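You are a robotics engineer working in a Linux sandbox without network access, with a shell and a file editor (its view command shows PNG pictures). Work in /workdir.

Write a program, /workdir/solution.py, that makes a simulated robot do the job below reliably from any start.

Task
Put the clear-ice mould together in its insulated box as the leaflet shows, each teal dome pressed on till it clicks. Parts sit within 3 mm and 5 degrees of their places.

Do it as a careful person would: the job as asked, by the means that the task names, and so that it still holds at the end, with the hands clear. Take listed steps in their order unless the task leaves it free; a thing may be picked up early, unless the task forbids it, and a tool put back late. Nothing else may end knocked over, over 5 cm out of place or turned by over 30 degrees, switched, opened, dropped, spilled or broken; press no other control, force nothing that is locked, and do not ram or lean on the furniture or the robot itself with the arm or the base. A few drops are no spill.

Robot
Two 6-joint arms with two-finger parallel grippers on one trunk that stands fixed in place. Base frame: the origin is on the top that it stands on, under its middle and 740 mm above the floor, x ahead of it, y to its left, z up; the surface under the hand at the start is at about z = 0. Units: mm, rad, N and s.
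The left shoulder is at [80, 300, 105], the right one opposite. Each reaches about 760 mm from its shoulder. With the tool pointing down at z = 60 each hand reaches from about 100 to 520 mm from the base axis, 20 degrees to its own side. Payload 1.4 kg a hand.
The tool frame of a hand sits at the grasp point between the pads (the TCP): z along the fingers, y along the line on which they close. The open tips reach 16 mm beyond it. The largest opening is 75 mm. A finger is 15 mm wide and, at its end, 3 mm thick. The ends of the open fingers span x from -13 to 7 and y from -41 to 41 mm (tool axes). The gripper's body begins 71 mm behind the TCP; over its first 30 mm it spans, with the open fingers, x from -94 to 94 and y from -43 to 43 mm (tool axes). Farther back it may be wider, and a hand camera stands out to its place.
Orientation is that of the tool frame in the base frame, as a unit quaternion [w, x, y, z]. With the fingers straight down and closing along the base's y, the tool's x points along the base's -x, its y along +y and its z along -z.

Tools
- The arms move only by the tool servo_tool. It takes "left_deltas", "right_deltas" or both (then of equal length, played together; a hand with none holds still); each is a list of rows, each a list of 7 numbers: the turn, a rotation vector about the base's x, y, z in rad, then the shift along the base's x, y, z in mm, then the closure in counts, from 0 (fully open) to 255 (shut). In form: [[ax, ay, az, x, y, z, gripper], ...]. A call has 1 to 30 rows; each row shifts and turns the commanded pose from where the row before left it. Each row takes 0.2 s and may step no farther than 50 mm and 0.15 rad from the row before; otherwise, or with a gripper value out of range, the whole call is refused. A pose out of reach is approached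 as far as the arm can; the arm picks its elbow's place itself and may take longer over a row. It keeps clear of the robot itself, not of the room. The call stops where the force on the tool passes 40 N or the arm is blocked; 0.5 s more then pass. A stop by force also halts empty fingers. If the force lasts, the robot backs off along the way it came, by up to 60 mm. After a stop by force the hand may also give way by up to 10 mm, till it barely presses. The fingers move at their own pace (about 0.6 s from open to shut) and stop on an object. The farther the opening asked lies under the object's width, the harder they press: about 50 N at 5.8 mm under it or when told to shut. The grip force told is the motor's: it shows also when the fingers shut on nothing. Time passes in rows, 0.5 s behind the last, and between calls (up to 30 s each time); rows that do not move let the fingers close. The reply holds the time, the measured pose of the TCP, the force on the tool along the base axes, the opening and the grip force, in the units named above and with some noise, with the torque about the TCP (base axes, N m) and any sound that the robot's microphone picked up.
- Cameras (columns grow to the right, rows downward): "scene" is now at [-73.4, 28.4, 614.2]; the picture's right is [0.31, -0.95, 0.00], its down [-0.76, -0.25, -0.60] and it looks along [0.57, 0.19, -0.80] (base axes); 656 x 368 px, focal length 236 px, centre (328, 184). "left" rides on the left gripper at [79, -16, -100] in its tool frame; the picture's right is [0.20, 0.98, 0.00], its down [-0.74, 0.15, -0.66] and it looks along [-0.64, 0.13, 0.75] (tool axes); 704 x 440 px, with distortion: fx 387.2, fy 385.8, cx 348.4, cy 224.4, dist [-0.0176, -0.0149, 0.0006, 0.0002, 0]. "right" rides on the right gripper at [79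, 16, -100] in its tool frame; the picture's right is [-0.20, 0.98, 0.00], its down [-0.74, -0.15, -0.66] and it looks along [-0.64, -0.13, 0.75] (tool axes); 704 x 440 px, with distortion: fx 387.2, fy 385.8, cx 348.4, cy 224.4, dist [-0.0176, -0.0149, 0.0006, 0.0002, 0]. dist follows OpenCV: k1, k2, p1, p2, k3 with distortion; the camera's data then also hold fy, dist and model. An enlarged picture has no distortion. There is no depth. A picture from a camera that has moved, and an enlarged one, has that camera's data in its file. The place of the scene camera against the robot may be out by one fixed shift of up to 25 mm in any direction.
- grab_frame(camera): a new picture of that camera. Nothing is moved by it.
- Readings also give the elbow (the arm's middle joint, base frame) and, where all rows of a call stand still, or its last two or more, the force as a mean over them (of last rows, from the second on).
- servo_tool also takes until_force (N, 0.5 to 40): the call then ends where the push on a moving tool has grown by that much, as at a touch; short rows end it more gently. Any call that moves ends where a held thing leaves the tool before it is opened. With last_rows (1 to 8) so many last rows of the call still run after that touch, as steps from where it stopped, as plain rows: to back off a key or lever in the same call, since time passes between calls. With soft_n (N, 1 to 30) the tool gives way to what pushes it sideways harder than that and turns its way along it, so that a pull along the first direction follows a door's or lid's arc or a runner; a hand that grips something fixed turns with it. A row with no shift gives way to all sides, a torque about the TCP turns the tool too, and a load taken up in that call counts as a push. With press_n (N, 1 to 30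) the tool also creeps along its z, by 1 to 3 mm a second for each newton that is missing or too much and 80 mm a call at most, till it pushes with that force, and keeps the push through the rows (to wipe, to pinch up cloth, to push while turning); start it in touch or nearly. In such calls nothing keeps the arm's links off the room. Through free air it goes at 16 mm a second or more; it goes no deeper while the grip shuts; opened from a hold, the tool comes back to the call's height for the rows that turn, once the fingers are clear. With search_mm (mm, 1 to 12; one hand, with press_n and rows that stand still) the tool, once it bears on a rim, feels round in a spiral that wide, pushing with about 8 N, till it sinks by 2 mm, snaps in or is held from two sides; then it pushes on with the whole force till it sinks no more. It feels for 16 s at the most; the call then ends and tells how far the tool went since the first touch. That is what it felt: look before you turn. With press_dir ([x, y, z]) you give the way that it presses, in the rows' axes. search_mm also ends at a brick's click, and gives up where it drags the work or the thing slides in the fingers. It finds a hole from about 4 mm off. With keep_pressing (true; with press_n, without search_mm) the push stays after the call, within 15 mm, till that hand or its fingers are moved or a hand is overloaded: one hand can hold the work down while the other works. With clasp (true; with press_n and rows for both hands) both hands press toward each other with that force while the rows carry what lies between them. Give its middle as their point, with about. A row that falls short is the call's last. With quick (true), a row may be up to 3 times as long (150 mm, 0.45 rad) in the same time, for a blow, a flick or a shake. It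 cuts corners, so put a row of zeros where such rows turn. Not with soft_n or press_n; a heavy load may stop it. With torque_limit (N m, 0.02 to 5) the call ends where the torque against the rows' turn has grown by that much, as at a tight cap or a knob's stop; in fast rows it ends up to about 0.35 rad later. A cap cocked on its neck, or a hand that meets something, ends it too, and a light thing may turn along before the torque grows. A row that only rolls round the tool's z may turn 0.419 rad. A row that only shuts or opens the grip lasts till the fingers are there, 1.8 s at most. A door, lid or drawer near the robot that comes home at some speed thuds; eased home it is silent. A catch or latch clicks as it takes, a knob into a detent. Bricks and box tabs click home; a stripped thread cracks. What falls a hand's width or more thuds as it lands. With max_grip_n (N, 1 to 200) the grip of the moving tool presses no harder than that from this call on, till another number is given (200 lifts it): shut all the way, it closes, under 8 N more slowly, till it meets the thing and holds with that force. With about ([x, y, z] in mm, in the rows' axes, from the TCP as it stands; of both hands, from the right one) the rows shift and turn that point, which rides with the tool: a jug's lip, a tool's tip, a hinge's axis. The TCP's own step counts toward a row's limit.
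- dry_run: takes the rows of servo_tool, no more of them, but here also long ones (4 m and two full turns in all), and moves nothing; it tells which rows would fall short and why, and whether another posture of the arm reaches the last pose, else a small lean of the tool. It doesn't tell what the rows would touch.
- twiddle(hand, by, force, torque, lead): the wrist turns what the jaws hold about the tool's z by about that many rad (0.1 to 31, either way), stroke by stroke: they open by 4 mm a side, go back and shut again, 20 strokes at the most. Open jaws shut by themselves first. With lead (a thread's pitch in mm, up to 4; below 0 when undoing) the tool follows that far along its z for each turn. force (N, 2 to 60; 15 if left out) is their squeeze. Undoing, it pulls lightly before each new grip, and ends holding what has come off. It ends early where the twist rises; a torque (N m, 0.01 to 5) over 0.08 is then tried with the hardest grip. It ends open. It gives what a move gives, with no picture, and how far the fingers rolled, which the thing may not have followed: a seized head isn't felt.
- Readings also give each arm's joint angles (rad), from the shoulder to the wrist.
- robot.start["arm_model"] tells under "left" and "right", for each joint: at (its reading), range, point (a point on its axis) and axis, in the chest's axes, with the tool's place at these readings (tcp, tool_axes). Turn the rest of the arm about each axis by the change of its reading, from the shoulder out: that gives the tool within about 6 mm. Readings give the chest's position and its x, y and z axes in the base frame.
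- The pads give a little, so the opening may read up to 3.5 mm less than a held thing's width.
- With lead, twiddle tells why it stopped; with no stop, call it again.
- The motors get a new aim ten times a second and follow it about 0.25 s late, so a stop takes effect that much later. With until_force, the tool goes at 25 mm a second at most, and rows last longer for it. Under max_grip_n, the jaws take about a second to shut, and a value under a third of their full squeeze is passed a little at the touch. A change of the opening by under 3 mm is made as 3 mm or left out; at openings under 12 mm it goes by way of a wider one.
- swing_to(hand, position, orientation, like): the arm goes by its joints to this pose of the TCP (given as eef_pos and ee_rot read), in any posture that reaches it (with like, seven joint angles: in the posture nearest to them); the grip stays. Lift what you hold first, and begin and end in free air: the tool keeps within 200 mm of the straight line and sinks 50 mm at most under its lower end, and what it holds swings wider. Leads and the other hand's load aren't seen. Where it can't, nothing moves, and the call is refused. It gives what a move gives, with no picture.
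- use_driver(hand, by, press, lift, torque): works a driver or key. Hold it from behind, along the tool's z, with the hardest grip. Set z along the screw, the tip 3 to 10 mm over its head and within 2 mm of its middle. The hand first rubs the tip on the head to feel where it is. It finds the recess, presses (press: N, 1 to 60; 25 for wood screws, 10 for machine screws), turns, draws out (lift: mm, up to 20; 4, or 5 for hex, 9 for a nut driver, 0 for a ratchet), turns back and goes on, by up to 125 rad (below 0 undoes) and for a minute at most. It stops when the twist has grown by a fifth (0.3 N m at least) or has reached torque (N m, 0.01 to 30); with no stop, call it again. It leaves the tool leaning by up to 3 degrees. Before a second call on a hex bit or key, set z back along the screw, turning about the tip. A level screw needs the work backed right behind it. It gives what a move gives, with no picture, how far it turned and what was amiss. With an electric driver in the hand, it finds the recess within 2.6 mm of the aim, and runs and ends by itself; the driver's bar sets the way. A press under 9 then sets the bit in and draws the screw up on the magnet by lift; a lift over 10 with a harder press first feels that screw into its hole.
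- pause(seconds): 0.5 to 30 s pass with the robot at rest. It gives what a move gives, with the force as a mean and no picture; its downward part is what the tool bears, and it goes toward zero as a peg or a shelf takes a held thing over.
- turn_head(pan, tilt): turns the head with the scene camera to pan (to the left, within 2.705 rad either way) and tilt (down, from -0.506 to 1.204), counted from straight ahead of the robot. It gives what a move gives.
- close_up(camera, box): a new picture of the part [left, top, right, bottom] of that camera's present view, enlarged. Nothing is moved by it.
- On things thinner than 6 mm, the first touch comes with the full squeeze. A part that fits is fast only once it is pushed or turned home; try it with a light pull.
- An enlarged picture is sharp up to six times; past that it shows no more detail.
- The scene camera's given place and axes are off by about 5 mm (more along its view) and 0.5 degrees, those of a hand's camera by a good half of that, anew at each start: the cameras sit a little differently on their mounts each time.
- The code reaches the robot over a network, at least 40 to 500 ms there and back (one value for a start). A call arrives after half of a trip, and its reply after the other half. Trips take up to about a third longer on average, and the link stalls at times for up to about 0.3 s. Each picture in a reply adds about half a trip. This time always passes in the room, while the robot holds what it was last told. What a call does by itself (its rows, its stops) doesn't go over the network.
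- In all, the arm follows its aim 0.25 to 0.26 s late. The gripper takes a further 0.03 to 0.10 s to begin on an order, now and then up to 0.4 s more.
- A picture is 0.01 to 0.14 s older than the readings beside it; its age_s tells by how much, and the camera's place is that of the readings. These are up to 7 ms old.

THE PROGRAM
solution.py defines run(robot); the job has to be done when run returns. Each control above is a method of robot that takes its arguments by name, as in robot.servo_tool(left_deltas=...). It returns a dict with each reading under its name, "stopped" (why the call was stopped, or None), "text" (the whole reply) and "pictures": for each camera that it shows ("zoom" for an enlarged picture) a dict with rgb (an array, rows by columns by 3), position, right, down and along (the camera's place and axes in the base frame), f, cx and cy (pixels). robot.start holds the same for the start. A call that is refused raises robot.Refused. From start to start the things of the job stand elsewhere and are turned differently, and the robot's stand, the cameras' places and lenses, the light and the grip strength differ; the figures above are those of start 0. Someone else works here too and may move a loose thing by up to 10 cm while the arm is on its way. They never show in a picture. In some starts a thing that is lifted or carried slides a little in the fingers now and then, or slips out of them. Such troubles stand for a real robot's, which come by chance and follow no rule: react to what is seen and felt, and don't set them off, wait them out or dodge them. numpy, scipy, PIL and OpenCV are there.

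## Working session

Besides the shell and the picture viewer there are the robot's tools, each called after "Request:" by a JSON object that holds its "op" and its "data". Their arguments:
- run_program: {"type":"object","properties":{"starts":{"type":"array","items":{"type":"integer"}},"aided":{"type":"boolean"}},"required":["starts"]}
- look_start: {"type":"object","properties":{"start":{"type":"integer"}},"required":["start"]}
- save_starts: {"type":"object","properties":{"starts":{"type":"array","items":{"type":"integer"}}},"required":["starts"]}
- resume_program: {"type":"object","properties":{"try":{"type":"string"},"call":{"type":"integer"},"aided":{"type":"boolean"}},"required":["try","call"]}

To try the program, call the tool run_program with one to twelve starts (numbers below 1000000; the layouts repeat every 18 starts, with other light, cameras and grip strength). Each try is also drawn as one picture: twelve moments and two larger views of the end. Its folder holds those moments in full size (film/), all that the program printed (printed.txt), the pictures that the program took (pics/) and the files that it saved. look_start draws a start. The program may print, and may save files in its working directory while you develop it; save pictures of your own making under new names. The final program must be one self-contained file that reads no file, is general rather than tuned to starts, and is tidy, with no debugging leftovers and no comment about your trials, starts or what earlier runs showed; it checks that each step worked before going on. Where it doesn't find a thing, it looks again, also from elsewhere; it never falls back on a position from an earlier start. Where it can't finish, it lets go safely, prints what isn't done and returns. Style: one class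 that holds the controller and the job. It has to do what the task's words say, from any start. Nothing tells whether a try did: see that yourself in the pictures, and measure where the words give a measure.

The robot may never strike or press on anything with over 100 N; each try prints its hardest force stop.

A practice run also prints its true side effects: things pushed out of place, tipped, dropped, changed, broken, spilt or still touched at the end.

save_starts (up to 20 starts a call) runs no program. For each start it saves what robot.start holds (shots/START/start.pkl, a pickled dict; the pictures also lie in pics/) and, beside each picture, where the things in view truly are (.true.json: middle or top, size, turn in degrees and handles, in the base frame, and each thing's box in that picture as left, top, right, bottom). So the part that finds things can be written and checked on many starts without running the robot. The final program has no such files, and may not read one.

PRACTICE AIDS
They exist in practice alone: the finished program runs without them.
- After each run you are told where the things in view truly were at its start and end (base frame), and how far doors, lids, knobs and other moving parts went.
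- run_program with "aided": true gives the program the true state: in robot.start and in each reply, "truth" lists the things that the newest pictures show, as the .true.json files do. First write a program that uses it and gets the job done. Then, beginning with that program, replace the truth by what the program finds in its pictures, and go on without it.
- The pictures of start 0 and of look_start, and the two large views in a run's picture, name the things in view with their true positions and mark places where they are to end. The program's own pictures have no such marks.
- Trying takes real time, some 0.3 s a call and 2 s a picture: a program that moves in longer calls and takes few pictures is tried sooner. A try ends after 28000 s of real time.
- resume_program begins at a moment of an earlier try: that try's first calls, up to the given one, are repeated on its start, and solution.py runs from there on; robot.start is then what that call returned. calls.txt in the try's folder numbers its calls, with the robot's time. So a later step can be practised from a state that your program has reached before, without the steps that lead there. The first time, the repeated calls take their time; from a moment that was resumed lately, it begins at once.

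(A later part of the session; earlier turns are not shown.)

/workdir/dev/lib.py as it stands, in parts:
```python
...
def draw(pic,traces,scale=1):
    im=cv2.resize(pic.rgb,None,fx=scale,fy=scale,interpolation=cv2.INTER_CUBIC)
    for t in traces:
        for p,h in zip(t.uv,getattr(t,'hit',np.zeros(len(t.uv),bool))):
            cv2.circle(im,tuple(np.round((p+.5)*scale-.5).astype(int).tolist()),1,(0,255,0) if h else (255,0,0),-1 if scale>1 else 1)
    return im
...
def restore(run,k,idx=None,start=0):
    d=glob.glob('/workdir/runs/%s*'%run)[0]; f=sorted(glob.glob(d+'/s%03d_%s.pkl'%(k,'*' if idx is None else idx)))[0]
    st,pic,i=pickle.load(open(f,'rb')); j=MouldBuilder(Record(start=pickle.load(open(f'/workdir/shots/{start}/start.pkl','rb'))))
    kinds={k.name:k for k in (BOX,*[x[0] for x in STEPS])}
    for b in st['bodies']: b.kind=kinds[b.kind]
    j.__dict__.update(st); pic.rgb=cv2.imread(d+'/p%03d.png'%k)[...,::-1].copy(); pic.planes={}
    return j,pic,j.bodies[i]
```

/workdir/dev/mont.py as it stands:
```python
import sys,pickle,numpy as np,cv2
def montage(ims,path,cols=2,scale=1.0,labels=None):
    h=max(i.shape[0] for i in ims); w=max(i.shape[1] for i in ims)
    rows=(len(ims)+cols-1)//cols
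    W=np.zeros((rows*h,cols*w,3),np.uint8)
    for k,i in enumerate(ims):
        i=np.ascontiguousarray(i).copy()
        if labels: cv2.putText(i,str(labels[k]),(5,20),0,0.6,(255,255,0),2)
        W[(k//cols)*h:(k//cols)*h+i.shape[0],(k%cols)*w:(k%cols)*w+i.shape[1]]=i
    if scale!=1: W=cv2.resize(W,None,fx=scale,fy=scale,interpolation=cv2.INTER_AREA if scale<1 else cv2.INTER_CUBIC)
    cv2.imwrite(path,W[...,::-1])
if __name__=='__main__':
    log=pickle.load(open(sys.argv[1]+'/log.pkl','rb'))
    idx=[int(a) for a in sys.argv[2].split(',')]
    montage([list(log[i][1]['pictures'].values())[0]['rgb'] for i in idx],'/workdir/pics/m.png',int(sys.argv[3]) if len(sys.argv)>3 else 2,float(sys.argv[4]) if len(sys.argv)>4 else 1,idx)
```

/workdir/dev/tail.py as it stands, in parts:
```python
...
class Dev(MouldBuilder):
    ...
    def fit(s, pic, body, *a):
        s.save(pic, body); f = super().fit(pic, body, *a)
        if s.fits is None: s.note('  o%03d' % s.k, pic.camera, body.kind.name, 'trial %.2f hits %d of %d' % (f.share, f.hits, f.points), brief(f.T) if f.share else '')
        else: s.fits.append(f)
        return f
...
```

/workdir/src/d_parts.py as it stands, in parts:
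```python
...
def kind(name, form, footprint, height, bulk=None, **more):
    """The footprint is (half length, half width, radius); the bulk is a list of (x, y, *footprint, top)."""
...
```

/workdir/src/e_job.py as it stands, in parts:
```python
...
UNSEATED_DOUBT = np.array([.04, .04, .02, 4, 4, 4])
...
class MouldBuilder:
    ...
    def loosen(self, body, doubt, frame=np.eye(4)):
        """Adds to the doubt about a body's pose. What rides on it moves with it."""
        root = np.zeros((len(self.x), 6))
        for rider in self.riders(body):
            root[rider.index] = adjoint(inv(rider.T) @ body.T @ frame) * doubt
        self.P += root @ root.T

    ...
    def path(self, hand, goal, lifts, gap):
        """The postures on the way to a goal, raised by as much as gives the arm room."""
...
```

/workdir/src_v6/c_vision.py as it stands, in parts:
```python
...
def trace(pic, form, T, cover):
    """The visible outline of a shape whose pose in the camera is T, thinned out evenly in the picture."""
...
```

Request:
{"op": "run_program", "data": {"starts": [0,1,2,3,4,5,6,8,10,11,13,14], "aided": true}}

```text
start 0: the program ran to its end; ended at 986 s after 462 calls; force stops 0; side effects: none; picture: runs/023_start0/film.png
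truly, at the start (base frame, mm): long baffle middle [446.0, 334.0, 34.0], turned 172.0 degrees; short baffle middle [371.0, 272.0, 34.0], turned 172.0 degrees; long baffle middle [441.0, 298.0, 34.0], turned 172.0 degrees; short baffle middle [502.0, 254.0, 34.0], turned 172.0 degrees; mould deck middle [304.0, 56.0, 13.0], turned -89.0 degrees; lower ball mould middle [337.0, -136.0, 16.0], turned 0.0 degrees; overflow vent middle [145.0, -160.0, 13.0], turned 54.0 degrees; lower ball mould middle [173.0, 48.0, 16.0], turned -159.0 degrees; overflow vent middle [185.0, -234.0, 13.0], turned 180.0 degrees; lower ball mould middle [445.0, -143.0, 16.0], turned 111.0 degrees; overflow vent middle [472.0, -284.0, 13.0], turned -4.0 degrees; upper ball mould middle [538.0, -138.0, 18.0], turned 170.0 degrees; upper ball mould middle [400.0, -240.0, 18.0], turned 100.0 degrees; upper ball mould middle [611.0, -265.0, 18.0], turned -143.0 degrees; baffle holder middle [441.0, 298.0, 10.0], turned -98.0 degrees; button plate middle [440.0, -365.0, 17.0], turned 0.0 degrees
truly, at the end (base frame, mm): long baffle middle [446.0, 334.0, 34.0], turned 172.0 degrees; short baffle middle [371.0, 272.0, 34.0], turned 172.0 degrees; long baffle middle [441.0, 298.0, 34.0], turned 172.0 degrees; short baffle middle [502.0, 254.0, 34.0], turned 172.0 degrees; mould deck middle [459.0, 51.0, 83.0], turned -90.0 degrees; lower ball mould middle [459.0, 129.0, 73.0], turned 35.0 degrees; overflow vent middle [145.0, -160.0, 13.0], turned 54.0 degrees; lower ball mould middle [459.0, 51.0, 73.0], turned -81.0 degrees; overflow vent middle [185.0, -234.0, 13.0], turned 180.0 degrees; lower ball mould middle [459.0, -26.0, 73.0], turned 164.0 degrees; overflow vent middle [416.0,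 -296.0, 9.0], turned -78.0 degrees; upper ball mould middle [459.0, 51.0, 103.0], turned -136.0 degrees; upper ball mould middle [459.0, -26.0, 103.0], turned -170.0 degrees; upper ball mould middle [459.0, 129.0, 103.0], turned 110.0 degrees; valve spring middle [266.0, -449.0, 16.0], turned 90.0 degrees; valve spring middle [266.0, -493.0, 16.0], turned 90.0 degrees
Not in place: 2 x long baffle
Not in place: 2 x short baffle
Not in place: 3 x vent
calls 462

start 1: the program ran to its end; ended at 612 s after 248 calls; force stops 0; side effects: none; picture: runs/023_start1/film.png
truly, at the start (base frame, mm): long baffle middle [442.0, 296.0, 34.0], turned -174.0 degrees; short baffle middle [385.0, 217.0, 34.0], turned -174.0 degrees; long baffle middle [446.0, 260.0, 34.0], turned -174.0 degrees; short baffle middle [516.0, 232.0, 34.0], turned -174.0 degrees; mould deck middle [310.0, -9.0, 13.0], turned -93.0 degrees; lower ball mould middle [324.0, -197.0, 16.0], turned 94.0 degrees; overflow vent middle [189.0, 28.0, 13.0], turned -165.0 degrees; lower ball mould middle [440.0, -202.0, 16.0], turned -93.0 degrees; overflow vent middle [197.0, -242.0, 13.0], turned 144.0 degrees; lower ball mould middle [307.0, -379.0, 16.0], turned 127.0 degrees; overflow vent middle [636.0, -286.0, 13.0], turned 142.0 degrees; upper ball mould middle [331.0, -287.0, 18.0], turned 95.0 degrees; upper ball mould middle [502.0, -312.0, 18.0], turned 77.0 degrees; upper ball mould middle [539.0, -187.0, 18.0], turned -93.0 degrees; baffle holder middle [446.0, 260.0, 10.0], turned -84.0 degrees; button plate middle [440.0, -415.0, 17.0], turned 0.0 degrees
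truly, at the end (base frame, mm): long baffle middle [442.0, 296.0, 34.0], turned -174.0 degrees; short baffle middle [385.0, 217.0, 34.0], turned -174.0 degrees; long baffle middle [446.0, 260.0, 34.0], turned -174.0 degrees; short baffle middle [516.0, 232.0, 34.0], turned -174.0 degrees; mould deck middle [459.0, 1.0, 83.0], turned -90.0 degrees; lower ball mould middle [459.0, 0.0, 73.0], turned 173.0 degrees; overflow vent middle [189.0, 28.0, 13.0], turned -165.0 degrees; lower ball mould middle [480.0, -353.0, 21.0], turned -159.0 degrees; overflow vent middle [197.0, -242.0, 13.0], turned 144.0 degrees; lower ball mould middle [459.0, 79.0, 73.0], turned -122.0 degrees; overflow vent middle [636.0, -286.0, 13.0], turned 142.0 degrees; upper ball mould middle [331.0, -287.0, 18.0], turned 95.0 degrees; upper ball mould middle [503.0, -310.0, 18.0], turned 79.0 degrees; upper ball mould middle [539.0, -187.0, 18.0], turned -93.0 degrees; tap key middle [170.0, 578.0, 22.0], turned -90.0 degrees; valve spring middle [266.0, -499.0, 16.0], turned 90.0 degrees
Stopped: a cup was not found.
Not in place: 1 x cup
Not in place: 3 x dome
Not in place: 2 x long baffle
Not in place: 2 x short baffle
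Not in place: 3 x vent
calls 248

start 2: the program ran to its end; ended at 845 s after 407 calls; force stops 0; side effects: none; picture: runs/023_start2/film.png
truly, at the start (base frame, mm): long baffle middle [414.0, 367.0, 34.0], turned -174.0 degrees; short baffle middle [356.0, 288.0, 34.0], turned -174.0 degrees; long baffle middle [418.0, 331.0, 34.0], turned -174.0 degrees; short baffle middle [487.0, 302.0, 34.0], turned -174.0 degrees; mould deck middle [318.0, 126.0, 13.0], turned -90.0 degrees; lower ball mould middle [108.0, -130.0, 16.0], turned 3.0 degrees; overflow vent middle [218.0, 193.0, 13.0], turned 131.0 degrees; lower ball mould middle [429.0, -110.0, 16.0], turned 69.0 degrees; overflow vent middle [404.0, -185.0, 13.0], turned -97.0 degrees; lower ball mould middle [544.0, -129.0, 16.0], turned -176.0 degrees; overflow vent middle [201.0, -291.0, 13.0], turned -173.0 degrees; upper ball mould middle [326.0, -168.0, 18.0], turned -105.0 degrees; upper ball mould middle [317.0, -67.0, 18.0], turned 70.0 degrees; upper ball mould middle [621.0, -233.0, 18.0], turned -109.0 degrees; baffle holder middle [418.0, 331.0, 10.0], turned -84.0 degrees; button plate middle [440.0, -315.0, 17.0], turned 0.0 degrees
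truly, at the end (base frame, mm): long baffle middle [414.0, 367.0, 34.0], turned -174.0 degrees; short baffle middle [356.0, 288.0, 34.0], turned -174.0 degrees; long baffle middle [418.0, 331.0, 34.0], turned -174.0 degrees; short baffle middle [487.0, 302.0, 34.0], turned -174.0 degrees; mould deck middle [459.0, 101.0, 83.0], turned -90.0 degrees; lower ball mould middle [459.0, 102.0, 73.0], turned 70.0 degrees; overflow vent middle [218.0, 193.0, 13.0], turned 131.0 degrees; lower ball mould middle [460.0, 179.0, 73.0], turned -42.0 degrees; overflow vent middle [404.0, -185.0, 13.0], turned -97.0 degrees; lower ball mould middle [458.0, 22.0, 73.0], turned -154.0 degrees; overflow vent middle [201.0, -291.0, 13.0], turned -173.0 degrees; upper ball mould middle [459.0, 102.0, 103.0], turned 20.0 degrees; upper ball mould middle [458.0, 22.0, 103.0], turned 28.0 degrees; upper ball mould middle [460.0, 179.0, 103.0], turned 3.0 degrees; valve spring middle [266.0, -487.0, 16.0], turned 90.0 degrees; valve spring middle [266.0, -531.0, 16.0], turned 90.0 degrees
Not in place: 2 x long baffle
Not in place: 2 x short baffle
Not in place: 3 x vent
calls 407

start 3: the program ran to its end; ended at 907 s after 430 calls; force stops 1, the hardest at 40 N; side effects: none; picture: runs/023_start3/film.png
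truly, at the start (base frame, mm): long baffle middle [397.0, 434.0, 34.0], turned -170.0 degrees; short baffle middle [345.0, 352.0, 34.0], turned -170.0 degrees; long baffle middle [404.0, 399.0, 34.0], turned -170.0 degrees; short baffle middle [475.0, 375.0, 34.0], turned -170.0 degrees; mould deck middle [307.0, 134.0, 13.0], turned -96.0 degrees; lower ball mould middle [319.0, -168.0, 16.0], turned -12.0 degrees; overflow vent middle [136.0, -90.0, 13.0], turned 10.0 degrees; lower ball mould middle [311.0, -74.0, 16.0], turned -1.0 degrees; overflow vent middle [205.0, 174.0, 13.0], turned 28.0 degrees; lower ball mould middle [526.0, -38.0, 16.0], turned 90.0 degrees; overflow vent middle [598.0, -163.0, 13.0], turned -30.0 degrees; upper ball mould middle [166.0, -11.0, 18.0], turned -77.0 degrees; upper ball mould middle [424.0, -181.0, 18.0], turned 95.0 degrees; upper ball mould middle [415.0, -61.0, 18.0], turned -160.0 degrees; button plate middle [440.0, -265.0, 17.0], turned 0.0 degrees; plate rest middle [440.0, -265.0, 7.0], turned 0.0 degrees
truly, at the end (base frame, mm): long baffle middle [397.0, 434.0, 34.0], turned -170.0 degrees; short baffle middle [345.0, 352.0, 34.0], turned -170.0 degrees; long baffle middle [404.0, 399.0, 34.0], turned -170.0 degrees; short baffle middle [475.0, 375.0, 34.0], turned -170.0 degrees; mould deck middle [459.0, 150.0, 83.0], turned -90.0 degrees; lower ball mould middle [459.0, 72.0, 73.0], turned 6.0 degrees; overflow vent middle [136.0, -90.0, 13.0], turned 10.0 degrees; lower ball mould middle [460.0, 150.0, 73.0], turned 5.0 degrees; overflow vent middle [205.0, 174.0, 13.0], turned 28.0 degrees; lower ball mould middle [459.0, 229.0, 73.0], turned -94.0 degrees; overflow vent middle [598.0, -163.0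, 13.0], turned -30.0 degrees; upper ball mould middle [459.0, 72.0, 103.0], turned 167.0 degrees; upper ball mould middle [460.0, 150.0, 103.0], turned -162.0 degrees; upper ball mould middle [459.0, 229.0, 103.0], turned -128.0 degrees; valve spring middle [266.0, -525.0, 16.0], turned 90.0 degrees; valve spring middle [266.0, -437.0, 16.0], turned 90.0 degrees
Not in place: 2 x long baffle
Not in place: 2 x short baffle
Not in place: 3 x vent
calls 430

start 4: the program ran to its end; ended at 280 s after 138 calls; force stops 0; side effects: none; picture: runs/023_start4/film.png
truly, at the start (base frame, mm): long baffle middle [460.0, 419.0, 34.0], turned 171.0 degrees; short baffle middle [384.0, 358.0, 34.0], turned 171.0 degrees; long baffle middle [454.0, 384.0, 34.0], turned 171.0 degrees; short baffle middle [514.0, 338.0, 34.0], turned 171.0 degrees; mould deck middle [305.0, 177.0, 13.0], turned -92.0 degrees; lower ball mould middle [351.0, -171.0, 16.0], turned 68.0 degrees; overflow vent middle [222.0, 296.0, 13.0], turned 165.0 degrees; lower ball mould middle [446.0, -163.0, 16.0], turned 68.0 degrees; overflow vent middle [123.0, -54.0, 13.0], turned -134.0 degrees; lower ball mould middle [530.0, -67.0, 16.0], turned -35.0 degrees; overflow vent middle [160.0, -157.0, 13.0], turned 139.0 degrees; upper ball mould middle [111.0, 34.0, 18.0], turned -111.0 degrees; upper ball mould middle [672.0, -154.0, 18.0], turned -85.0 degrees; upper ball mould middle [342.0, -65.0, 18.0], turned -48.0 degrees; button plate middle [440.0, -265.0, 17.0], turned 0.0 degrees; plate rest middle [440.0, -265.0, 7.0], turned 0.0 degrees
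truly, at the end (base frame, mm): long baffle middle [460.0, 419.0, 34.0], turned 171.0 degrees; short baffle middle [384.0, 358.0, 34.0], turned 171.0 degrees; long baffle middle [454.0, 384.0, 34.0], turned 171.0 degrees; short baffle middle [514.0, 338.0, 34.0], turned 171.0 degrees; mould deck middle [460.0, 151.0, 83.0], turned -90.0 degrees; lower ball mould middle [459.0, 151.0, 73.0], turned 99.0 degrees; overflow vent middle [222.0, 296.0, 13.0], turned 165.0 degrees; lower ball mould middle [498.0, -106.0, 16.0], turned -163.0 degrees; overflow vent middle [123.0, -54.0, 13.0], turned -134.0 degrees; lower ball mould middle [459.0, 73.0, 73.0], turned 0.0 degrees; overflow vent middle [160.0, -157.0, 13.0], turned 139.0 degrees; upper ball mould middle [111.0, 34.0, 18.0], turned -111.0 degrees; upper ball mould middle [672.0, -154.0, 18.0], turned -85.0 degrees; upper ball mould middle [342.0, -65.0, 18.0], turned -48.0 degrees; valve spring middle [266.0, -481.0, 16.0], turned 90.0 degrees; valve spring middle [266.0, -525.0, 16.0], turned 90.0 degrees
Stopped: no hand can bring a cup to its place.
Not in place: 2 x cup
Not in place: 3 x dome
Not in place: 2 x long baffle
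Not in place: 2 x short baffle
Not in place: 3 x vent
calls 138

start 5: the program ran to its end; ended at 918 s after 410 calls; force stops 0; side effects: none; picture: runs/023_start5/film.png
truly, at the start (base frame, mm): long baffle middle [398.0, 292.0, 34.0], turned 177.0 degrees; short baffle middle [328.0, 224.0, 34.0], turned 177.0 degrees; long baffle middle [396.0, 256.0, 34.0], turned 177.0 degrees; short baffle middle [460.0, 216.0, 34.0], turned 177.0 degrees; mould deck middle [199.0, -6.0, 13.0], turned 95.0 degrees; lower ball mould middle [50.0, -137.0, 16.0], turned 120.0 degrees; overflow vent middle [187.0, -203.0, 13.0], turned -20.0 degrees; lower ball mould middle [387.0, -202.0, 16.0], turned -44.0 degrees; overflow vent middle [297.0, -106.0, 13.0], turned -101.0 degrees; lower ball mould middle [516.0, -218.0, 16.0], turned 57.0 degrees; overflow vent middle [307.0, -193.0, 13.0], turned -5.0 degrees; upper ball mould middle [325.0, -318.0, 18.0], turned 64.0 degrees; upper ball mould middle [429.0, -316.0, 18.0], turned 97.0 degrees; upper ball mould middle [575.0, -329.0, 18.0], turned -50.0 degrees; baffle holder middle [396.0, 256.0, 10.0], turned -93.0 degrees; button plate middle [440.0, -415.0, 17.0], turned 0.0 degrees
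truly, at the end (base frame, mm): long baffle middle [398.0, 292.0, 34.0], turned 177.0 degrees; short baffle middle [328.0, 224.0, 34.0], turned 177.0 degrees; long baffle middle [396.0, 256.0, 34.0], turned 177.0 degrees; short baffle middle [460.0, 216.0, 34.0], turned 177.0 degrees; mould deck middle [459.0, 1.0, 83.0], turned 90.0 degrees; lower ball mould middle [460.0, -77.0, 73.0], turned -18.0 degrees; overflow vent middle [187.0, -203.0, 13.0], turned -20.0 degrees; lower ball mould middle [458.0, 1.0, 73.0], turned 15.0 degrees; overflow vent middle [297.0, -106.0, 13.0], turned -101.0 degrees; lower ball mould middle [459.0, 79.0, 73.0], turned 85.0 degrees; overflow vent middle [307.0, -193.0, 13.0], turned -5.0 degrees; upper ball mould middle [460.0, -77.0, 103.0], turned 70.0 degrees; upper ball mould middle [458.0, 1.0, 103.0], turned 175.0 degrees; upper ball mould middle [459.0, 79.0, 103.0], turned 27.0 degrees; valve spring middle [266.0, -499.0, 16.0], turned 90.0 degrees; bowl seal middle [260.0, 485.0, 4.0], turned 90.0 degrees
Not in place: 2 x long baffle
Not in place: 2 x short baffle
Not in place: 3 x vent
calls 410

start 6: the program ran to its end; ended at 886 s after 429 calls; force stops 0; side effects: none; picture: runs/023_start6/film.png
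truly, at the start (base frame, mm): long baffle middle [409.0, 311.0, 34.0], turned -174.0 degrees; short baffle middle [351.0, 232.0, 34.0], turned -174.0 degrees; long baffle middle [413.0, 275.0, 34.0], turned -174.0 degrees; short baffle middle [482.0, 247.0, 34.0], turned -174.0 degrees; mould deck middle [170.0, 101.0, 13.0], turned 171.0 degrees; lower ball mould middle [163.0, -301.0, 16.0], turned -172.0 degrees; overflow vent middle [329.0, -394.0, 13.0], turned 34.0 degrees; lower ball mould middle [494.0, -228.0, 16.0], turned 94.0 degrees; overflow vent middle [109.0, -78.0, 13.0], turned 55.0 degrees; lower ball mould middle [604.0, -292.0, 16.0], turned 123.0 degrees; overflow vent middle [318.0, -125.0, 13.0], turned -27.0 degrees; upper ball mould middle [304.0, -45.0, 18.0], turned -45.0 degrees; upper ball mould middle [329.0, -218.0, 18.0], turned -20.0 degrees; upper ball mould middle [388.0, -311.0, 18.0], turned -163.0 degrees; baffle holder middle [413.0, 275.0, 10.0], turned -84.0 degrees; button plate middle [440.0, -415.0, 17.0], turned 0.0 degrees
truly, at the end (base frame, mm): long baffle middle [409.0, 311.0, 34.0], turned -174.0 degrees; short baffle middle [351.0, 232.0, 34.0], turned -174.0 degrees; long baffle middle [413.0, 275.0, 34.0], turned -174.0 degrees; short baffle middle [482.0, 247.0, 34.0], turned -174.0 degrees; mould deck middle [461.0, 1.0, 83.0], turned 90.0 degrees; lower ball mould middle [461.0, -78.0, 73.0], turned 11.0 degrees; overflow vent middle [329.0, -394.0, 13.0], turned 34.0 degrees; lower ball mould middle [461.0, 79.0, 73.0], turned -50.0 degrees; overflow vent middle [109.0, -78.0, 13.0], turned 55.0 degrees; lower ball mould middle [460.0, 1.0, 73.0], turned -158.0 degrees; overflow vent middle [318.0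, -125.0, 13.0], turned -27.0 degrees; upper ball mould middle [461.0, 79.0, 103.0], turned -27.0 degrees; upper ball mould middle [461.0, -78.0, 103.0], turned 58.0 degrees; upper ball mould middle [460.0, 1.0, 103.0], turned -39.0 degrees; valve spring middle [266.0, -499.0, 16.0], turned 90.0 degrees; bowl seal middle [260.0, 485.0, 4.0], turned 90.0 degrees
Not in place: 2 x long baffle
Not in place: 2 x short baffle
Not in place: 3 x vent
calls 429

start 8: the program ran to its end; ended at 1198 s after 532 calls; force stops 0; side effects: none; picture: runs/023_start8/film.png
truly, at the start (base frame, mm): long baffle middle [364.0, 366.0, 34.0], turned 179.0 degrees; short baffle middle [297.0, 295.0, 34.0], turned 179.0 degrees; long baffle middle [364.0, 330.0, 34.0], turned 179.0 degrees; short baffle middle [429.0, 292.0, 34.0], turned 179.0 degrees; mould deck middle [261.0, 68.0, 13.0], turned -180.0 degrees; lower ball mould middle [136.0, -41.0, 16.0], turned 93.0 degrees; overflow vent middle [96.0, -141.0, 13.0], turned 147.0 degrees; lower ball mould middle [416.0, -124.0, 16.0], turned 83.0 degrees; overflow vent middle [321.0, 176.0, 13.0], turned 109.0 degrees; lower ball mould middle [524.0, -126.0, 16.0], turned 84.0 degrees; overflow vent middle [298.0, -275.0, 13.0], turned 32.0 degrees; upper ball mould middle [316.0, -156.0, 18.0], turned -60.0 degrees; upper ball mould middle [443.0, -205.0, 18.0], turned 86.0 degrees; upper ball mould middle [623.0, -153.0, 18.0], turned -142.0 degrees; baffle holder middle [364.0, 330.0, 10.0], turned -91.0 degrees; button plate middle [440.0, -315.0, 17.0], turned 0.0 degrees
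truly, at the end (base frame, mm): long baffle middle [364.0, 366.0, 34.0], turned 179.0 degrees; short baffle middle [297.0, 295.0, 34.0], turned 179.0 degrees; long baffle middle [364.0, 330.0, 34.0], turned 179.0 degrees; short baffle middle [429.0, 292.0, 34.0], turned 179.0 degrees; mould deck middle [459.0, 99.0, 83.0], turned 90.0 degrees; overflow vent middle [96.0, -141.0, 13.0], turned 147.0 degrees; lower ball mould middle [459.0, 177.0, 73.0], turned -61.0 degrees; overflow vent middle [321.0, 176.0, 13.0], turned 109.0 degrees; lower ball mould middle [459.0, 22.0, 73.0], turned 59.0 degrees; overflow vent middle [298.0, -275.0, 13.0], turned 32.0 degrees; upper ball mould middle [459.0, 99.0, 103.0], turned -78.0 degrees; upper ball mould middle [474.0, 198.0, 102.0], turned -166.0 degrees; upper ball mould middle [459.0, 22.0, 103.0], turned -84.0 degrees; valve spring middle [266.0, -443.0, 16.0], turned 90.0 degrees; valve spring middle [266.0, -399.0, 16.0], turned 90.0 degrees; valve spring middle [266.0, -487.0, 16.0], turned 90.0 degrees
Stopped: a dome was not found.
Not in place: 1 x dome
Not in place: 2 x long baffle
Not in place: 2 x short baffle
Not in place: 3 x vent
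calls 532

start 10: the program ran to its end; ended at 877 s after 431 calls; force stops 0; side effects: none; picture: runs/023_start10/film.png
truly, at the start (base frame, mm): long baffle middle [388.0, 387.0, 34.0], turned -167.0 degrees; short baffle middle [340.0, 302.0, 34.0], turned -167.0 degrees; long baffle middle [396.0, 352.0, 34.0], turned -167.0 degrees; short baffle middle [469.0, 331.0, 34.0], turned -167.0 degrees; mould deck middle [196.0, 88.0, 13.0], turned -126.0 degrees; lower ball mould middle [345.0, -129.0, 16.0], turned 108.0 degrees; overflow vent middle [178.0, -157.0, 13.0], turned -57.0 degrees; lower ball mould middle [447.0, -148.0, 16.0], turned 4.0 degrees; overflow vent middle [195.0, -91.0, 13.0], turned 180.0 degrees; lower ball mould middle [532.0, -139.0, 16.0], turned 95.0 degrees; overflow vent middle [543.0, -218.0, 13.0], turned -101.0 degrees; upper ball mould middle [315.0, -218.0, 18.0], turned 165.0 degrees; upper ball mould middle [114.0, -129.0, 18.0], turned -5.0 degrees; upper ball mould middle [636.0, -206.0, 18.0], turned -76.0 degrees; button plate middle [440.0, -315.0, 17.0], turned 0.0 degrees; baffle holder middle [396.0, 352.0, 10.0], turned -77.0 degrees
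truly, at the end (base frame, mm): long baffle middle [388.0, 387.0, 34.0], turned -167.0 degrees; short baffle middle [340.0, 302.0, 34.0], turned -167.0 degrees; long baffle middle [396.0, 352.0, 34.0], turned -167.0 degrees; short baffle middle [469.0, 331.0, 34.0], turned -167.0 degrees; mould deck middle [459.0, 101.0, 83.0], turned -90.0 degrees; lower ball mould middle [459.0, 101.0, 73.0], turned 138.0 degrees; overflow vent middle [178.0, -157.0, 13.0], turned -57.0 degrees; lower ball mould middle [459.0, 180.0, 73.0], turned 15.0 degrees; overflow vent middle [195.0, -91.0, 13.0], turned 180.0 degrees; lower ball mould middle [459.0, 23.0, 73.0], turned 128.0 degrees; overflow vent middle [412.0, -270.0, 9.0], turned -116.0 degrees; upper ball mould middle [459.0, 101.0, 103.0], turned -69.0 degrees; upper ball mould middle [459.0, 23.0, 103.0], turned 62.0 degrees; upper ball mould middle [459.0, 180.0, 103.0], turned -115.0 degrees; valve spring middle [266.0, -487.0, 16.0], turned 90.0 degrees; valve spring middle [266.0, -443.0, 16.0], turned 90.0 degrees
Not in place: 2 x long baffle
Not in place: 2 x short baffle
Not in place: 3 x vent
calls 431

start 11: the program ran to its end; ended at 960 s after 474 calls; force stops 0; side effects: none; picture: runs/023_start11/film.png
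truly, at the start (base frame, mm): long baffle middle [384.0, 338.0, 34.0], turned -171.0 degrees; short baffle middle [330.0, 256.0, 34.0], turned -171.0 degrees; long baffle middle [389.0, 302.0, 34.0], turned -171.0 degrees; short baffle middle [460.0, 277.0, 34.0], turned -171.0 degrees; mould deck middle [304.0, 95.0, 13.0], turned -84.0 degrees; lower ball mould middle [169.0, 15.0, 16.0], turned -139.0 degrees; overflow vent middle [148.0, -194.0, 13.0], turned 34.0 degrees; lower ball mould middle [330.0, -96.0, 16.0], turned -74.0 degrees; overflow vent middle [169.0, -141.0, 13.0], turned 1.0 degrees; lower ball mould middle [463.0, -154.0, 16.0], turned -176.0 degrees; overflow vent middle [177.0, -257.0, 13.0], turned -90.0 degrees; upper ball mould middle [327.0, -255.0, 18.0], turned -8.0 degrees; upper ball mould middle [470.0, -273.0, 18.0], turned 60.0 degrees; upper ball mould middle [635.0, -298.0, 18.0], turned -73.0 degrees; baffle holder middle [389.0, 302.0, 10.0], turned -81.0 degrees; button plate middle [440.0, -365.0, 17.0], turned 0.0 degrees
truly, at the end (base frame, mm): long baffle middle [384.0, 338.0, 34.0], turned -171.0 degrees; short baffle middle [330.0, 256.0, 34.0], turned -171.0 degrees; long baffle middle [389.0, 302.0, 34.0], turned -171.0 degrees; short baffle middle [460.0, 277.0, 34.0], turned -171.0 degrees; mould deck middle [459.0, 51.0, 83.0], turned -90.0 degrees; lower ball mould middle [459.0, 129.0, 73.0], turned -59.0 degrees; overflow vent middle [148.0, -194.0, 13.0], turned 34.0 degrees; lower ball mould middle [458.0, 51.0, 73.0], turned -79.0 degrees; overflow vent middle [169.0, -141.0, 13.0], turned 1.0 degrees; lower ball mould middle [458.0, -27.0, 73.0], turned -89.0 degrees; overflow vent middle [177.0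, -257.0, 13.0], turned -90.0 degrees; upper ball mould middle [458.0, -27.0, 103.0], turned -3.0 degrees; upper ball mould middle [459.0, 129.0, 103.0], turned 30.0 degrees; upper ball mould middle [458.0, 51.0, 103.0], turned -19.0 degrees; valve spring middle [266.0, -493.0, 16.0], turned 90.0 degrees; valve spring middle [266.0, -449.0, 16.0], turned 90.0 degrees
Not in place: 2 x long baffle
Not in place: 2 x short baffle
Not in place: 3 x vent
calls 474

start 13: the program ran to its end; ended at 804 s after 394 calls; force stops 0; side effects: none; picture: runs/023_start13/film.png
truly, at the start (base frame, mm): long baffle middle [385.0, 406.0, 34.0], turned -167.0 degrees; short baffle middle [337.0, 321.0, 34.0], turned -167.0 degrees; long baffle middle [393.0, 371.0, 34.0], turned -167.0 degrees; short baffle middle [465.0, 350.0, 34.0], turned -167.0 degrees; mould deck middle [310.0, 90.0, 13.0], turned -95.0 degrees; lower ball mould middle [165.0, -23.0, 16.0], turned 122.0 degrees; overflow vent middle [211.0, 216.0, 13.0], turned -71.0 degrees; lower ball mould middle [375.0, -191.0, 16.0], turned -47.0 degrees; overflow vent middle [373.0, -82.0, 13.0], turned 88.0 degrees; lower ball mould middle [309.0, -290.0, 16.0], turned -91.0 degrees; overflow vent middle [583.0, -167.0, 13.0], turned -122.0 degrees; upper ball mould middle [506.0, -103.0, 18.0], turned -51.0 degrees; upper ball mould middle [166.0, -183.0, 18.0], turned -35.0 degrees; upper ball mould middle [478.0, -209.0, 18.0], turned 75.0 degrees; button plate middle [440.0, -315.0, 17.0], turned 0.0 degrees; plate rest middle [440.0, -315.0, 7.0], turned 0.0 degrees
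truly, at the end (base frame, mm): long baffle middle [385.0, 406.0, 34.0], turned -167.0 degrees; short baffle middle [337.0, 321.0, 34.0], turned -167.0 degrees; long baffle middle [393.0, 371.0, 34.0], turned -167.0 degrees; short baffle middle [465.0, 350.0, 34.0], turned -167.0 degrees; mould deck middle [459.0, 101.0, 83.0], turned -90.0 degrees; lower ball mould middle [460.0, 100.0, 73.0], turned 165.0 degrees; overflow vent middle [211.0, 216.0, 13.0], turned -71.0 degrees; lower ball mould middle [459.0, 179.0, 73.0], turned 68.0 degrees; overflow vent middle [373.0, -82.0, 13.0], turned 88.0 degrees; lower ball mould middle [458.0, 23.0, 73.0], turned 143.0 degrees; overflow vent middle [583.0, -167.0, 13.0], turned -122.0 degrees; upper ball mould middle [458.0, 23.0, 103.0], turned -44.0 degrees; upper ball mould middle [460.0, 100.0, 103.0], turned 55.0 degrees; upper ball mould middle [459.0, 179.0, 103.0], turned 118.0 degrees; valve spring middle [266.0, -487.0, 16.0], turned 90.0 degrees; valve spring middle [266.0, -531.0, 16.0], turned 90.0 degrees
Not in place: 2 x long baffle
Not in place: 2 x short baffle
Not in place: 3 x vent
calls 394

start 14: the program ran to its end; ended at 654 s after 295 calls; force stops 0; side effects: none; picture: runs/023_start14/film.png
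truly, at the start (base frame, mm): long baffle middle [388.0, 356.0, 34.0], turned -169.0 degrees; short baffle middle [337.0, 273.0, 34.0], turned -169.0 degrees; long baffle middle [395.0, 321.0, 34.0], turned -169.0 degrees; short baffle middle [467.0, 298.0, 34.0], turned -169.0 degrees; mould deck middle [218.0, 105.0, 13.0], turned 35.0 degrees; lower ball mould middle [313.0, -127.0, 16.0], turned 68.0 degrees; overflow vent middle [235.0, -34.0, 13.0], turned -122.0 degrees; lower ball mould middle [423.0, -168.0, 16.0], turned -176.0 degrees; overflow vent middle [177.0, -46.0, 13.0], turned -25.0 degrees; lower ball mould middle [502.0, -171.0, 16.0], turned 86.0 degrees; overflow vent middle [478.0, -249.0, 13.0], turned -90.0 degrees; upper ball mould middle [320.0, -232.0, 18.0], turned 79.0 degrees; upper ball mould middle [297.0, -326.0, 18.0], turned -61.0 degrees; upper ball mould middle [580.0, -273.0, 18.0], turned 5.0 degrees; baffle holder middle [395.0, 321.0, 10.0], turned -79.0 degrees; button plate middle [440.0, -365.0, 17.0], turned 0.0 degrees
truly, at the end (base frame, mm): long baffle middle [388.0, 356.0, 34.0], turned -169.0 degrees; short baffle middle [337.0, 273.0, 34.0], turned -169.0 degrees; long baffle middle [395.0, 321.0, 34.0], turned -169.0 degrees; short baffle middle [467.0, 298.0, 34.0], turned -169.0 degrees; mould deck middle [459.0, 51.0, 83.0], turned -90.0 degrees; lower ball mould middle [459.0, 51.0, 73.0], turned -74.0 degrees; overflow vent middle [235.0, -34.0, 13.0], turned -122.0 degrees; lower ball mould middle [460.0, -28.0, 73.0], turned -141.0 degrees; overflow vent middle [177.0, -46.0, 13.0], turned -25.0 degrees; lower ball mould middle [400.0, -104.0, 28.0], turned 22.0 degrees; overflow vent middle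 [478.0, -249.0, 13.0], turned -90.0 degrees; upper ball mould middle [320.0, -232.0, 18.0], turned 79.0 degrees; upper ball mould middle [297.0, -326.0, 18.0], turned -61.0 degrees; upper ball mould middle [580.0, -273.0, 18.0], turned 5.0 degrees; valve spring middle [266.0, -493.0, 16.0], turned 90.0 degrees; valve spring middle [266.0, -537.0, 16.0], turned 90.0 degrees
Stopped: a cup was not found.
Not in place: 1 x cup
Not in place: 3 x dome
Not in place: 2 x long baffle
Not in place: 2 x short baffle
Not in place: 3 x vent
calls 295
```

```bash
cd /workdir; dev/sum.sh 023 | sed -E 's/\([-0-9. |]*\)//g' | cut -c1-150 | tr '\n' ';' | sed 's/==/\n==/g'
```

```text
== 023_start0;31 deck l18: ;61 cup r21: SLIP 71  False unseen;84 cup r27: nopick;93 cup r27: SLIP 103  False unseen;116 cup r18: ;142 cup l18: ;167 cup r45: detour fallen;190 cup l12: ;220 dome r27: SLIP 234  False unseen;247 dome r24: SLIP 262  False unseen;275 dome r21: !thud SLIP 289  False unseen;302 dome r18: !snap@17;341 dome r39: !snap@18;370 dome r14: detour fallen;393 dome l42: detour fallen;423 dome l15: !snap@17 end@462 986s;
== 023_start1;31 deck l27: ;68 cup r24: SLIP 79  False unseen;92 cup r21: SLIP 102  False unseen;116 cup r21: ;144 cup r45: detour fallen;180 cup l18:  end@248 612s;
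== 023_start10;31 deck l18: ;71 cup r24: SLIP 83  False unseen;95 cup r27: !thud SLIP 107  False unseen;121 cup r24: !thud SLIP 131  False unseen;144 cup r27: ;178 cup l24: ;200 cup l33: ;228 dome r33: SLIP 241  False unseen;254 dome r30: !thud SLIP 264  False unseen;277 dome l21: !snap@13;313 dome l33: !snap@17;341 dome r15: detour fallen;367 dome l45: detour fallen;402 dome l15: !snap@17 end@431 877s;
== 023_start11;31 deck l18: ;63 cup r24: SLIP 75  False unseen;88 cup r21: !thud SLIP 99  False unseen;112 cup r27: SLIP 124  False unseen;137 cup r21: !stopped in row 5 (right hand): the held thing left the tool;  SLIP 146  False unseen;160 cup r21: ;188 cup l18: ;217 cup l12: ;243 dome r21: !thud SLIP 258  False unseen;271 dome r21: SLIP 282  False unseen;295 dome r21: !thud SLIP 306  False unseen;319 dome r21: !snap@13;350 dome r33: !snap@17;383 dome r9: detour fallen;408 dome l42: detour fallen;449 dome l15: !snap@13 end@474 960s;
== 023_start13;31 deck l21: ;58 cup r27: SLIP 70  False unseen;83 cup r24: SLIP 93  False unseen;106 cup r27: ;129 cup l18: ;160 cup l45: detour fallen;190 cup l15: ;214 dome r27: !thud SLIP 228  False unseen;241 dome r24: !snap@15;275 dome l21: !snap@13;310 dome r12: detour fallen;338 dome l45: detour fallen;362 dome l15: !snap@13 end@394 804s;
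== 023_start14;31 deck l15: ;68 cup r21: !thud SLIP 78  False unseen;91 cup r24: !thud SLIP 102  False unseen;115 cup r21: !thud SLIP 126  False unseen;140 cup r45: ;176 cup r45: detour fallen;205 cup l15: !stopped in row 5 (left hand): the held thing left the tool; t SLIP 216  False unseen;231 cup l15:  end@295 653s;
== 023_start2;31 deck l12: ;63 cup r24: !thud SLIP 74  False unseen;87 cup r30: ;111 cup l30: ;145 cup r36: detour fallen;178 cup l9: ;206 dome r30: !thud SLIP 218  False unseen;231 dome r27: !thud SLIP 243  False unseen;256 dome l18: !snap@16;299 dome l24: !snap@6;327 dome r11: detour fallen;352 dome l45: detour fallen;381 dome l9: !snap@6 end@407 845s;
== 023_start3;26 deck l12: ;58 cup r33: SLIP 70  False unseen;83 cup l24: ;112 cup l15: ;137 cup r45: detour fallen;170 cup l9: ;192 dome l18: !thud SLIP 204  False unseen;214 dome l18: !thud SLIP 227  False unseen;237 dome l21: SLIP 249  False unseen;259 dome l18: !stopped in row 1 (left hand): the force on the tool passed it nopick;278 dome l15: !thud SLIP 289  False unseen;299 dome l18: !snap@17;336 dome l36: !snap@13;361 dome l21: PRESS-F@391 ;399 dome l15: !snap@17 end@430 907s;
== 023_start4;26 deck l9: ;60 cup r30: SLIP 70  False unseen;83 cup r33: ;110 cup l30: False  end@138 280s;
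== 023_start5;31 deck l21: ;64 cup r24: !thud SLIP 75  False unseen;88 cup r24: !thud SLIP 98  False unseen;111 cup r24: SLIP 122  False unseen;135 cup r24: ;166 cup r33: ;195 cup r15: ;226 dome r24: SLIP 236  False unseen;249 dome r24: SLIP 260  False unseen;273 dome r24: !thud SLIP 283  False unseen;296 dome r24: !thud SLIP 307  False unseen;320 dome r24: !snap@19;354 dome r18: !snap@13;379 dome r33: !snap@17 end@410 918s;
== 023_start6;31 deck r21: ;58 cup r24: !thud SLIP 68  False unseen;81 cup r30: ;104 cup r41: detour fallen !stopped in row 5 (right hand): the held thing left the tool;  SLIP 113 ;118 cup r43: detour fallen;144 cup r45: detour fallen;171 cup l15: ;196 cup r21: ;223 dome r24: SLIP 238  False unseen;251 dome r24: !thud SLIP 262  False unseen;275 dome r24: !thud SLIP 289  False unseen;302 dome r24: !thud SLIP 315  False unseen;328 dome r24: !snap@16;367 dome r18: !snap@17;399 dome l18: !snap@20 end@429 886s;
== 023_start8;31 deck l15: ;69 cup r21: nopick;78 cup r21: SLIP 88  False unseen;101 cup r21: ;137 cup l15: ;164 cup r45: detour fallen !stopped in row 4 (right hand): the arm was blocked; the comma !stopped in row 5 (right hand): the arm was blocked; the com;193 cup l9: ;223 dome r27: nopick;230 dome r33: SLIP 241  False unseen;254 dome r24: !thud SLIP 269  False unseen;282 dome r24: SLIP 292  False unseen;305 dome r21: SLIP 318  False unseen;331 dome r21: !snap@20;364 dome l21: !snap@21;393 dome l42: PRESS-F@443 ;450 dome l18: nopick False unseen end@532 1198s;
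```

```bash
cd /workdir; cat dev/seg.sh; dev/seg.sh 023_start4 110 140 170
```

```text
#!/bin/bash
awk -F'[][ ]' -v a=$2 -v b=$3 '$2>=a && $2<=b' /workdir/runs/$1*/log.txt | sed 's/-0\.0/0/g; s/ \+/ /g; s/\[ /[/g' | cut -c1-${4:-150}
[110 221] o045 scene box WIDE 0.40/0.66 119 of 179 u2 0.9 d [0. 0. -0.8] [5.2 -2.1 0.1] (452.9 148.3 0.6|0.0 0.1 90.0)
[110 221] o045 scene deck OK 0.89 371 of 415 u2 7.2 d [-0.3 0.1 -0.1] [0.7 0.4 -0.1] (450.9 149.3 71.9|-0.1 0.2 90.0)
[110 221] o045 scene cup OK 0.76 129 of 178 u2 1.3 d [0.3 -0. 0. ] [0.1 -0. -0.1] (450.6 71.3 58.8|0.4 0.2 90.0)
[110 221] SEATED True (0.0 0.4 -0.2|0.4)
[110 221] PLAN cup left tilt 30 grip [0. 0. 25.5] cost 2.7 (345.3 -173.2 -0.4|0 0.1 0) -> (451.0 149.3 58.8|0 0.2 90.0)
[110 221] plan cpu 1.7
[111 221] o046 scene box OK 0.76 126 of 166 u2 0.3 d [0. 0. -0.] [-0.1 -0. 0.1] (452.5 148.2 0.6|0 0.2 90.0)
[111 221] o046 scene deck OK 0.91 382 of 421 u2 9.8 d [-0.1 0.1 -0.1] [1.1 1.8 -0.5] (450.6 149.4 72.2|-0.1 0.3 89.9)
[113 232] move l 34 z 103.6 e [2. -4.6 1.8] eq [-1 2 -2 -20 -3 -2] F [0 1 0] gap 75.0 
[114 232] o047 left cup OK 0.81 156 of 202 u2 2.1 d [-0.6 -0.1 -0. ] [-1.4 -2.7 1.8] (343.9 -173.8 -0.4|-0.1 0.1 0)
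[115 234] move l 6 z 62.0 e [1.5 1.3 0.1] eq [2 -1 1 2 4 -3] F [0 1 0] gap 75.0 
[116 234] o048 left cup OK 0.74/0.75 139 of 215 u2 0.4 d [-0.2 0. -0. ] [-0.4 0.1 0.3] (343.6 -173.4 -0.4|-0.1 0.1 0)
[117 236] move l 4 z 34.8 e [0.2 -0.1 0.1] eq [0 -3 5 -5 -1 -2] F [0 0 2] gap 75.0 
[118 239] grip 0 gap 58.5 dz -0.5
[118 239] TAKE_HOLD True
[119 241] move l 4 (341.5 -173.0 13.5|0.1 0.3 0.0) e [-0.3 1.9 -4.3] eq [1 -1 17 -8 1 0] F [-2 1 -2] gap 58.5 
[120 243] move l 4 (339.9 -157.1 66.3|0.0 0.0 -0.2) e [1. -0.1 -0.2] eq [1 6 -10 6 2 -3] F [0 1 -1] gap 58.5 
[121 249] move l 28 (442.3 154.6 84.4|-1.1 -0.1 29.8) e [-4.6 1.3 -9.7] eq [4 0 33 -12 -11 -3] F [-2 -1 -2] gap 58.5 
[122 249] o049 left box OK 0.81 54 of 67 u2 2.0 d [0.1 -0.2 -0.1] [1.2 1.1 -1.1] (452.2 148.2 0.6|-0.1 0.2 90.0)
[122 249] o049 left deck OK 0.72/0.81 157 of 217 u2 3.6 d [-0. 0.1 -0. ] [0.5 0.2 -0.3] (450.4 149.5 72.0|-0.1 0.3 90.0)
[122 249] o049 left cup held OK 0.55/0.56 104 of 198 u2 0.7 d [0.1 -0.1 0. ] [0.1 0.8 1.6] (442.9 154.1 87.2|-1.1 -0.1 29.9)
[123 252] move l 4 (451.6 152.4 74.8|-1.5 -1.1 30.3) e [-0.4 1.2 0. ] eq [2 -1 0 3 -1 -1] F [0 0 1] gap 58.5 
[124 253] move l 1 (454.4 150.6 76.7|-2.3 -1.3 30.6) e [2.4 0.5 1.4] eq [0 -1 -1 -9 7 5] F [2 -1 0] gap 58.5 
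[125 254] move l 1 (452.9 148.5 77.0|-2.7 -0.6 30.7) e [1.2 -0.3 0.6] eq [1 0 0 -6 -2 3] F [0 0 0] gap 58.5 
[126 255] move l 1 (451.6 148.7 76.6|-2.4 -0.5 30.7) e [0.1 -0.1 0. ] eq [-1 0 0 -1 2 -1] F [1 0 0] gap 58.5 
[127 255] o050 left box OK 0.85 52 of 61 u2 0.3 d [-0. -0. -0.1] [-0.2 -0. 0.4] (452.2 148.3 0.6|-0.1 0.2 90.0)
[127 255] o050 left deck OK 0.79 161 of 205 u2 1.8 d [-0. 0. -0.] [0.1 -0.1 -0.3] (450.5 149.6 71.8|-0.1 0.2 90.0)
[127 255] o050 left cup held OK 0.53/0.54 106 of 198 u2 0.1 d [-0. -0.1 0. ] [0. -0.1 -0. ] (451.6 148.9 76.3|-2.4 -0.5 30.7)
[128 258] move l 6 (450.9 149.2 60.9|-1.0 0.9 30.7) e [0.2 -0.1 0.3] eq [1 -3 4 -5 -2 0] F [-2 1 0] gap 58.5 
[128 258] LOWER True
[128 258] PUT True
[129 259] move l 1 z 95.4 e [0.2 0. 0.8] eq [0 0 -2 2 2 0] F [1 1 0] gap 58.5 
[130 261] grip 67 gap 67.5 dz 0.3
[131 262] move l 3 z 119.4 e [-0.5 -0.6 -0.1] eq [-3 -5 7 -7 3 1] F [-1 -1 -1] gap 67.5 
[132 264] move l 4 z 164.0 e [0.2 0.1 0.9] eq [0 -6 6 -7 0 -4] F [-1 0 -1] gap 67.5 
[132 264] LET_GO None
[133 264] o051 left box OK 0.99 96 of 97 u2 2.5 d [-0.2 0.1 -0.1] [-0.9 -1.3 1.4] (452.3 148.1 0.6|-0.1 0.2 90.0)
[133 264] o051 left deck OK 0.76 181 of 239 u2 10.5 d [-0.2 -0. 0.1] [1.7 1.1 -0.6] (451.1 149.9 72.1|-0.2 0.1 90.1)
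[133 264] o051 left cup OK 0.74/0.82 137 of 181 u2 0.6 d [-0.1 -0.1 -0. ] [-0.1 0.1 -0.3] (451.0 149.8 58.9|-0.3 0.0 90.1)
[134 270] move l 20 z 194.9 e [0.2 -0.6 2.7] eq [-6 -4 -7 5 5 5] F [2 0 2] gap 67.5 
[135 270] o052 scene box OK 0.75 126 of 167 u2 0.1 d [0. 0. 0.] [0. 0.1 0. ] (452.2 148.2 0.6|-0.1 0.2 90.0)
[135 270] o052 scene deck OK 0.95 349 of 367 u2 2.1 d [0. 0.1 -0. ] [-0.4 -0.2 -0.3] (451.2 149.5 71.8|-0.2 0.2 90.1)
[135 270] o052 scene cup WIDE 0.63/0.81 130 of 173 u2 1.6 d [0.8 0.1 -0. ] [1.5 -3.1 -3.4] (454.1 150.9 55.3|0.5 0.2 90.1)
[136 274] move l 17 z 146.4 e [0.7 1.3 0.4] eq [5 1 -3 2 -2 -1] F [-1 0 -1] gap 74.5 
[137 274] o053 left box OK 0.71/0.72 86 of 121 u2 1.4 d [0. -0. 0.2] [0.6 -0.8 -0.3] (452.3 148.3 0.5|-0.1 0.2 90.1)
[137 274] o053 left deck OK 0.78 276 of 354 u2 12.9 d [-0.3 0.1 -0.1] [0.7 1.6 -0.9] (450.6 149.1 71.8|-0.3 0.2 90.0)
[137 274] o053 left cup FAIL 0.60/0.67 86 of 161 u2 1.9 d [0.5 -0.1 0. ] [0. -0.1 -0.3] 
[138 280] move l 16 z 193.7 e [-0.3 0.5 1.6] eq [-3 -5 -2 -1 7 3] F [1 1 1] gap 74.5 
[138 280] SEATED False (2.4 -1.9 -4.2|0.6)
```

```bash
cd /workdir/dev; cat z1.py ov.py; python3 z1.py 023_start4 51,52,53
```

```text
import sys,cv2,numpy as np,glob
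from lib import *
run=sys.argv[1]; d=glob.glob('/workdir/runs/%s*'%run)[0]; ims=[]; h=int(sys.argv[3]) if len(sys.argv)>3 else 55
for k in map(int,sys.argv[2].split(',')):
    f=sorted(glob.glob(d+'/s%03d_*.pkl'%k),key=lambda f:int(f.split('_')[-1][:-4]))[-1]; j,pic,b=restore(run,k,int(f.split('_')[-1][:-4]))
    uv=project(pic,apply(inv(j.camera(pic)[0])@j.where(b),[(0,0,b.kind.height/2)]))[0]; col=[]
    for name in ('p%03d.png','o%03d.jpg'):
        im=cv2.copyMakeBorder(cv2.imread(d+'/'+name%k),h,h,h,h,0); x,y=np.clip(uv,0,pic.size-1).astype(int); col.append(cv2.resize(im[y:y+2*h,x:x+2*h],(220,220),interpolation=cv2.INTER_CUBIC))
    im=np.vstack(col); cv2.putText(im,str(k),(2,14),0,.5,(0,255,255),1); ims.append(im)
cv2.imwrite('/workdir/pics/m.png',np.hstack(ims))
import sys,glob,cv2,os
from mont import montage
d=glob.glob('/workdir/runs/%s*'%sys.argv[1])[0]; idx=sys.argv[2].split(',')
ims=[cv2.imread(d+('/p%03d.png'%int(i[1:]) if i[0]=='p' else '/o%03d.jpg'%int(i)))[...,::-1] for i in idx]
if os.path.exists('/workdir/pics/m.png'): os.remove('/workdir/pics/m.png')
montage(ims,'/workdir/pics/m.png',int(sys.argv[3]) if len(sys.argv)>3 else 2,float(sys.argv[4]) if len(sys.argv)>4 else 1,idx)
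```

View /workdir/pics/m.png

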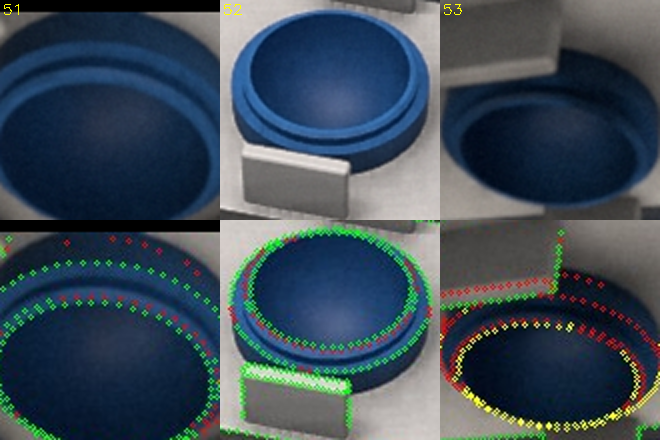

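```bash
cd /workdir/dev; cat > t10.py <<'P'
from lib import *
run=sys.argv[1]; ims=[]
for k in map(int,sys.argv[2].split(',')):
    d=glob.glob('/workdir/runs/%s*'%run)[0]; f=sorted(glob.glob(d+'/s%03d_*.pkl'%k),key=os.path.getmtime)
    idx=[int(g.split('_')[-1][:-4]) for g in f]
    for i in idx:
        j,pic,b=restore(run,k,i)
        if b.kind.name!=sys.argv[3]: continue
        f1=j.fit(pic,b); j.loosen(b,UNSEATED_DOUBT); f2=j.fit(pic,b)
        for f in (f1,f2):
            print(k,i,f.share,f.hits,f.points,f.root@f.u,np.sqrt(np.diag(f.root@f.root.T)))
            im=draw(pic,[f.trace],4); c=(f.trace.uv.mean(0)*4).astype(int); im=cv2.copyMakeBorder(im,300,300,300,300,0)[c[1]:c[1]+600,c[0]:c[0]+600]; ims.append(im)
cv2.imwrite('/workdir/pics/m.png',np.hstack(ims)[...,::-1])
P
python3 t10.py 023_start4 52 cup
```

```text
52 144 0.629367088607595 107 180 [ 0.01  0.   -0.    0.04  0.2   0.  ] [0.   0.   0.   0.38 0.41 0.38]
52 144 0.8076294277929158 130 173 [ 0.01  0.   -0.    1.45 -3.08 -3.38] [0.04 0.04 0.02 4.02 4.02 4.02]
```

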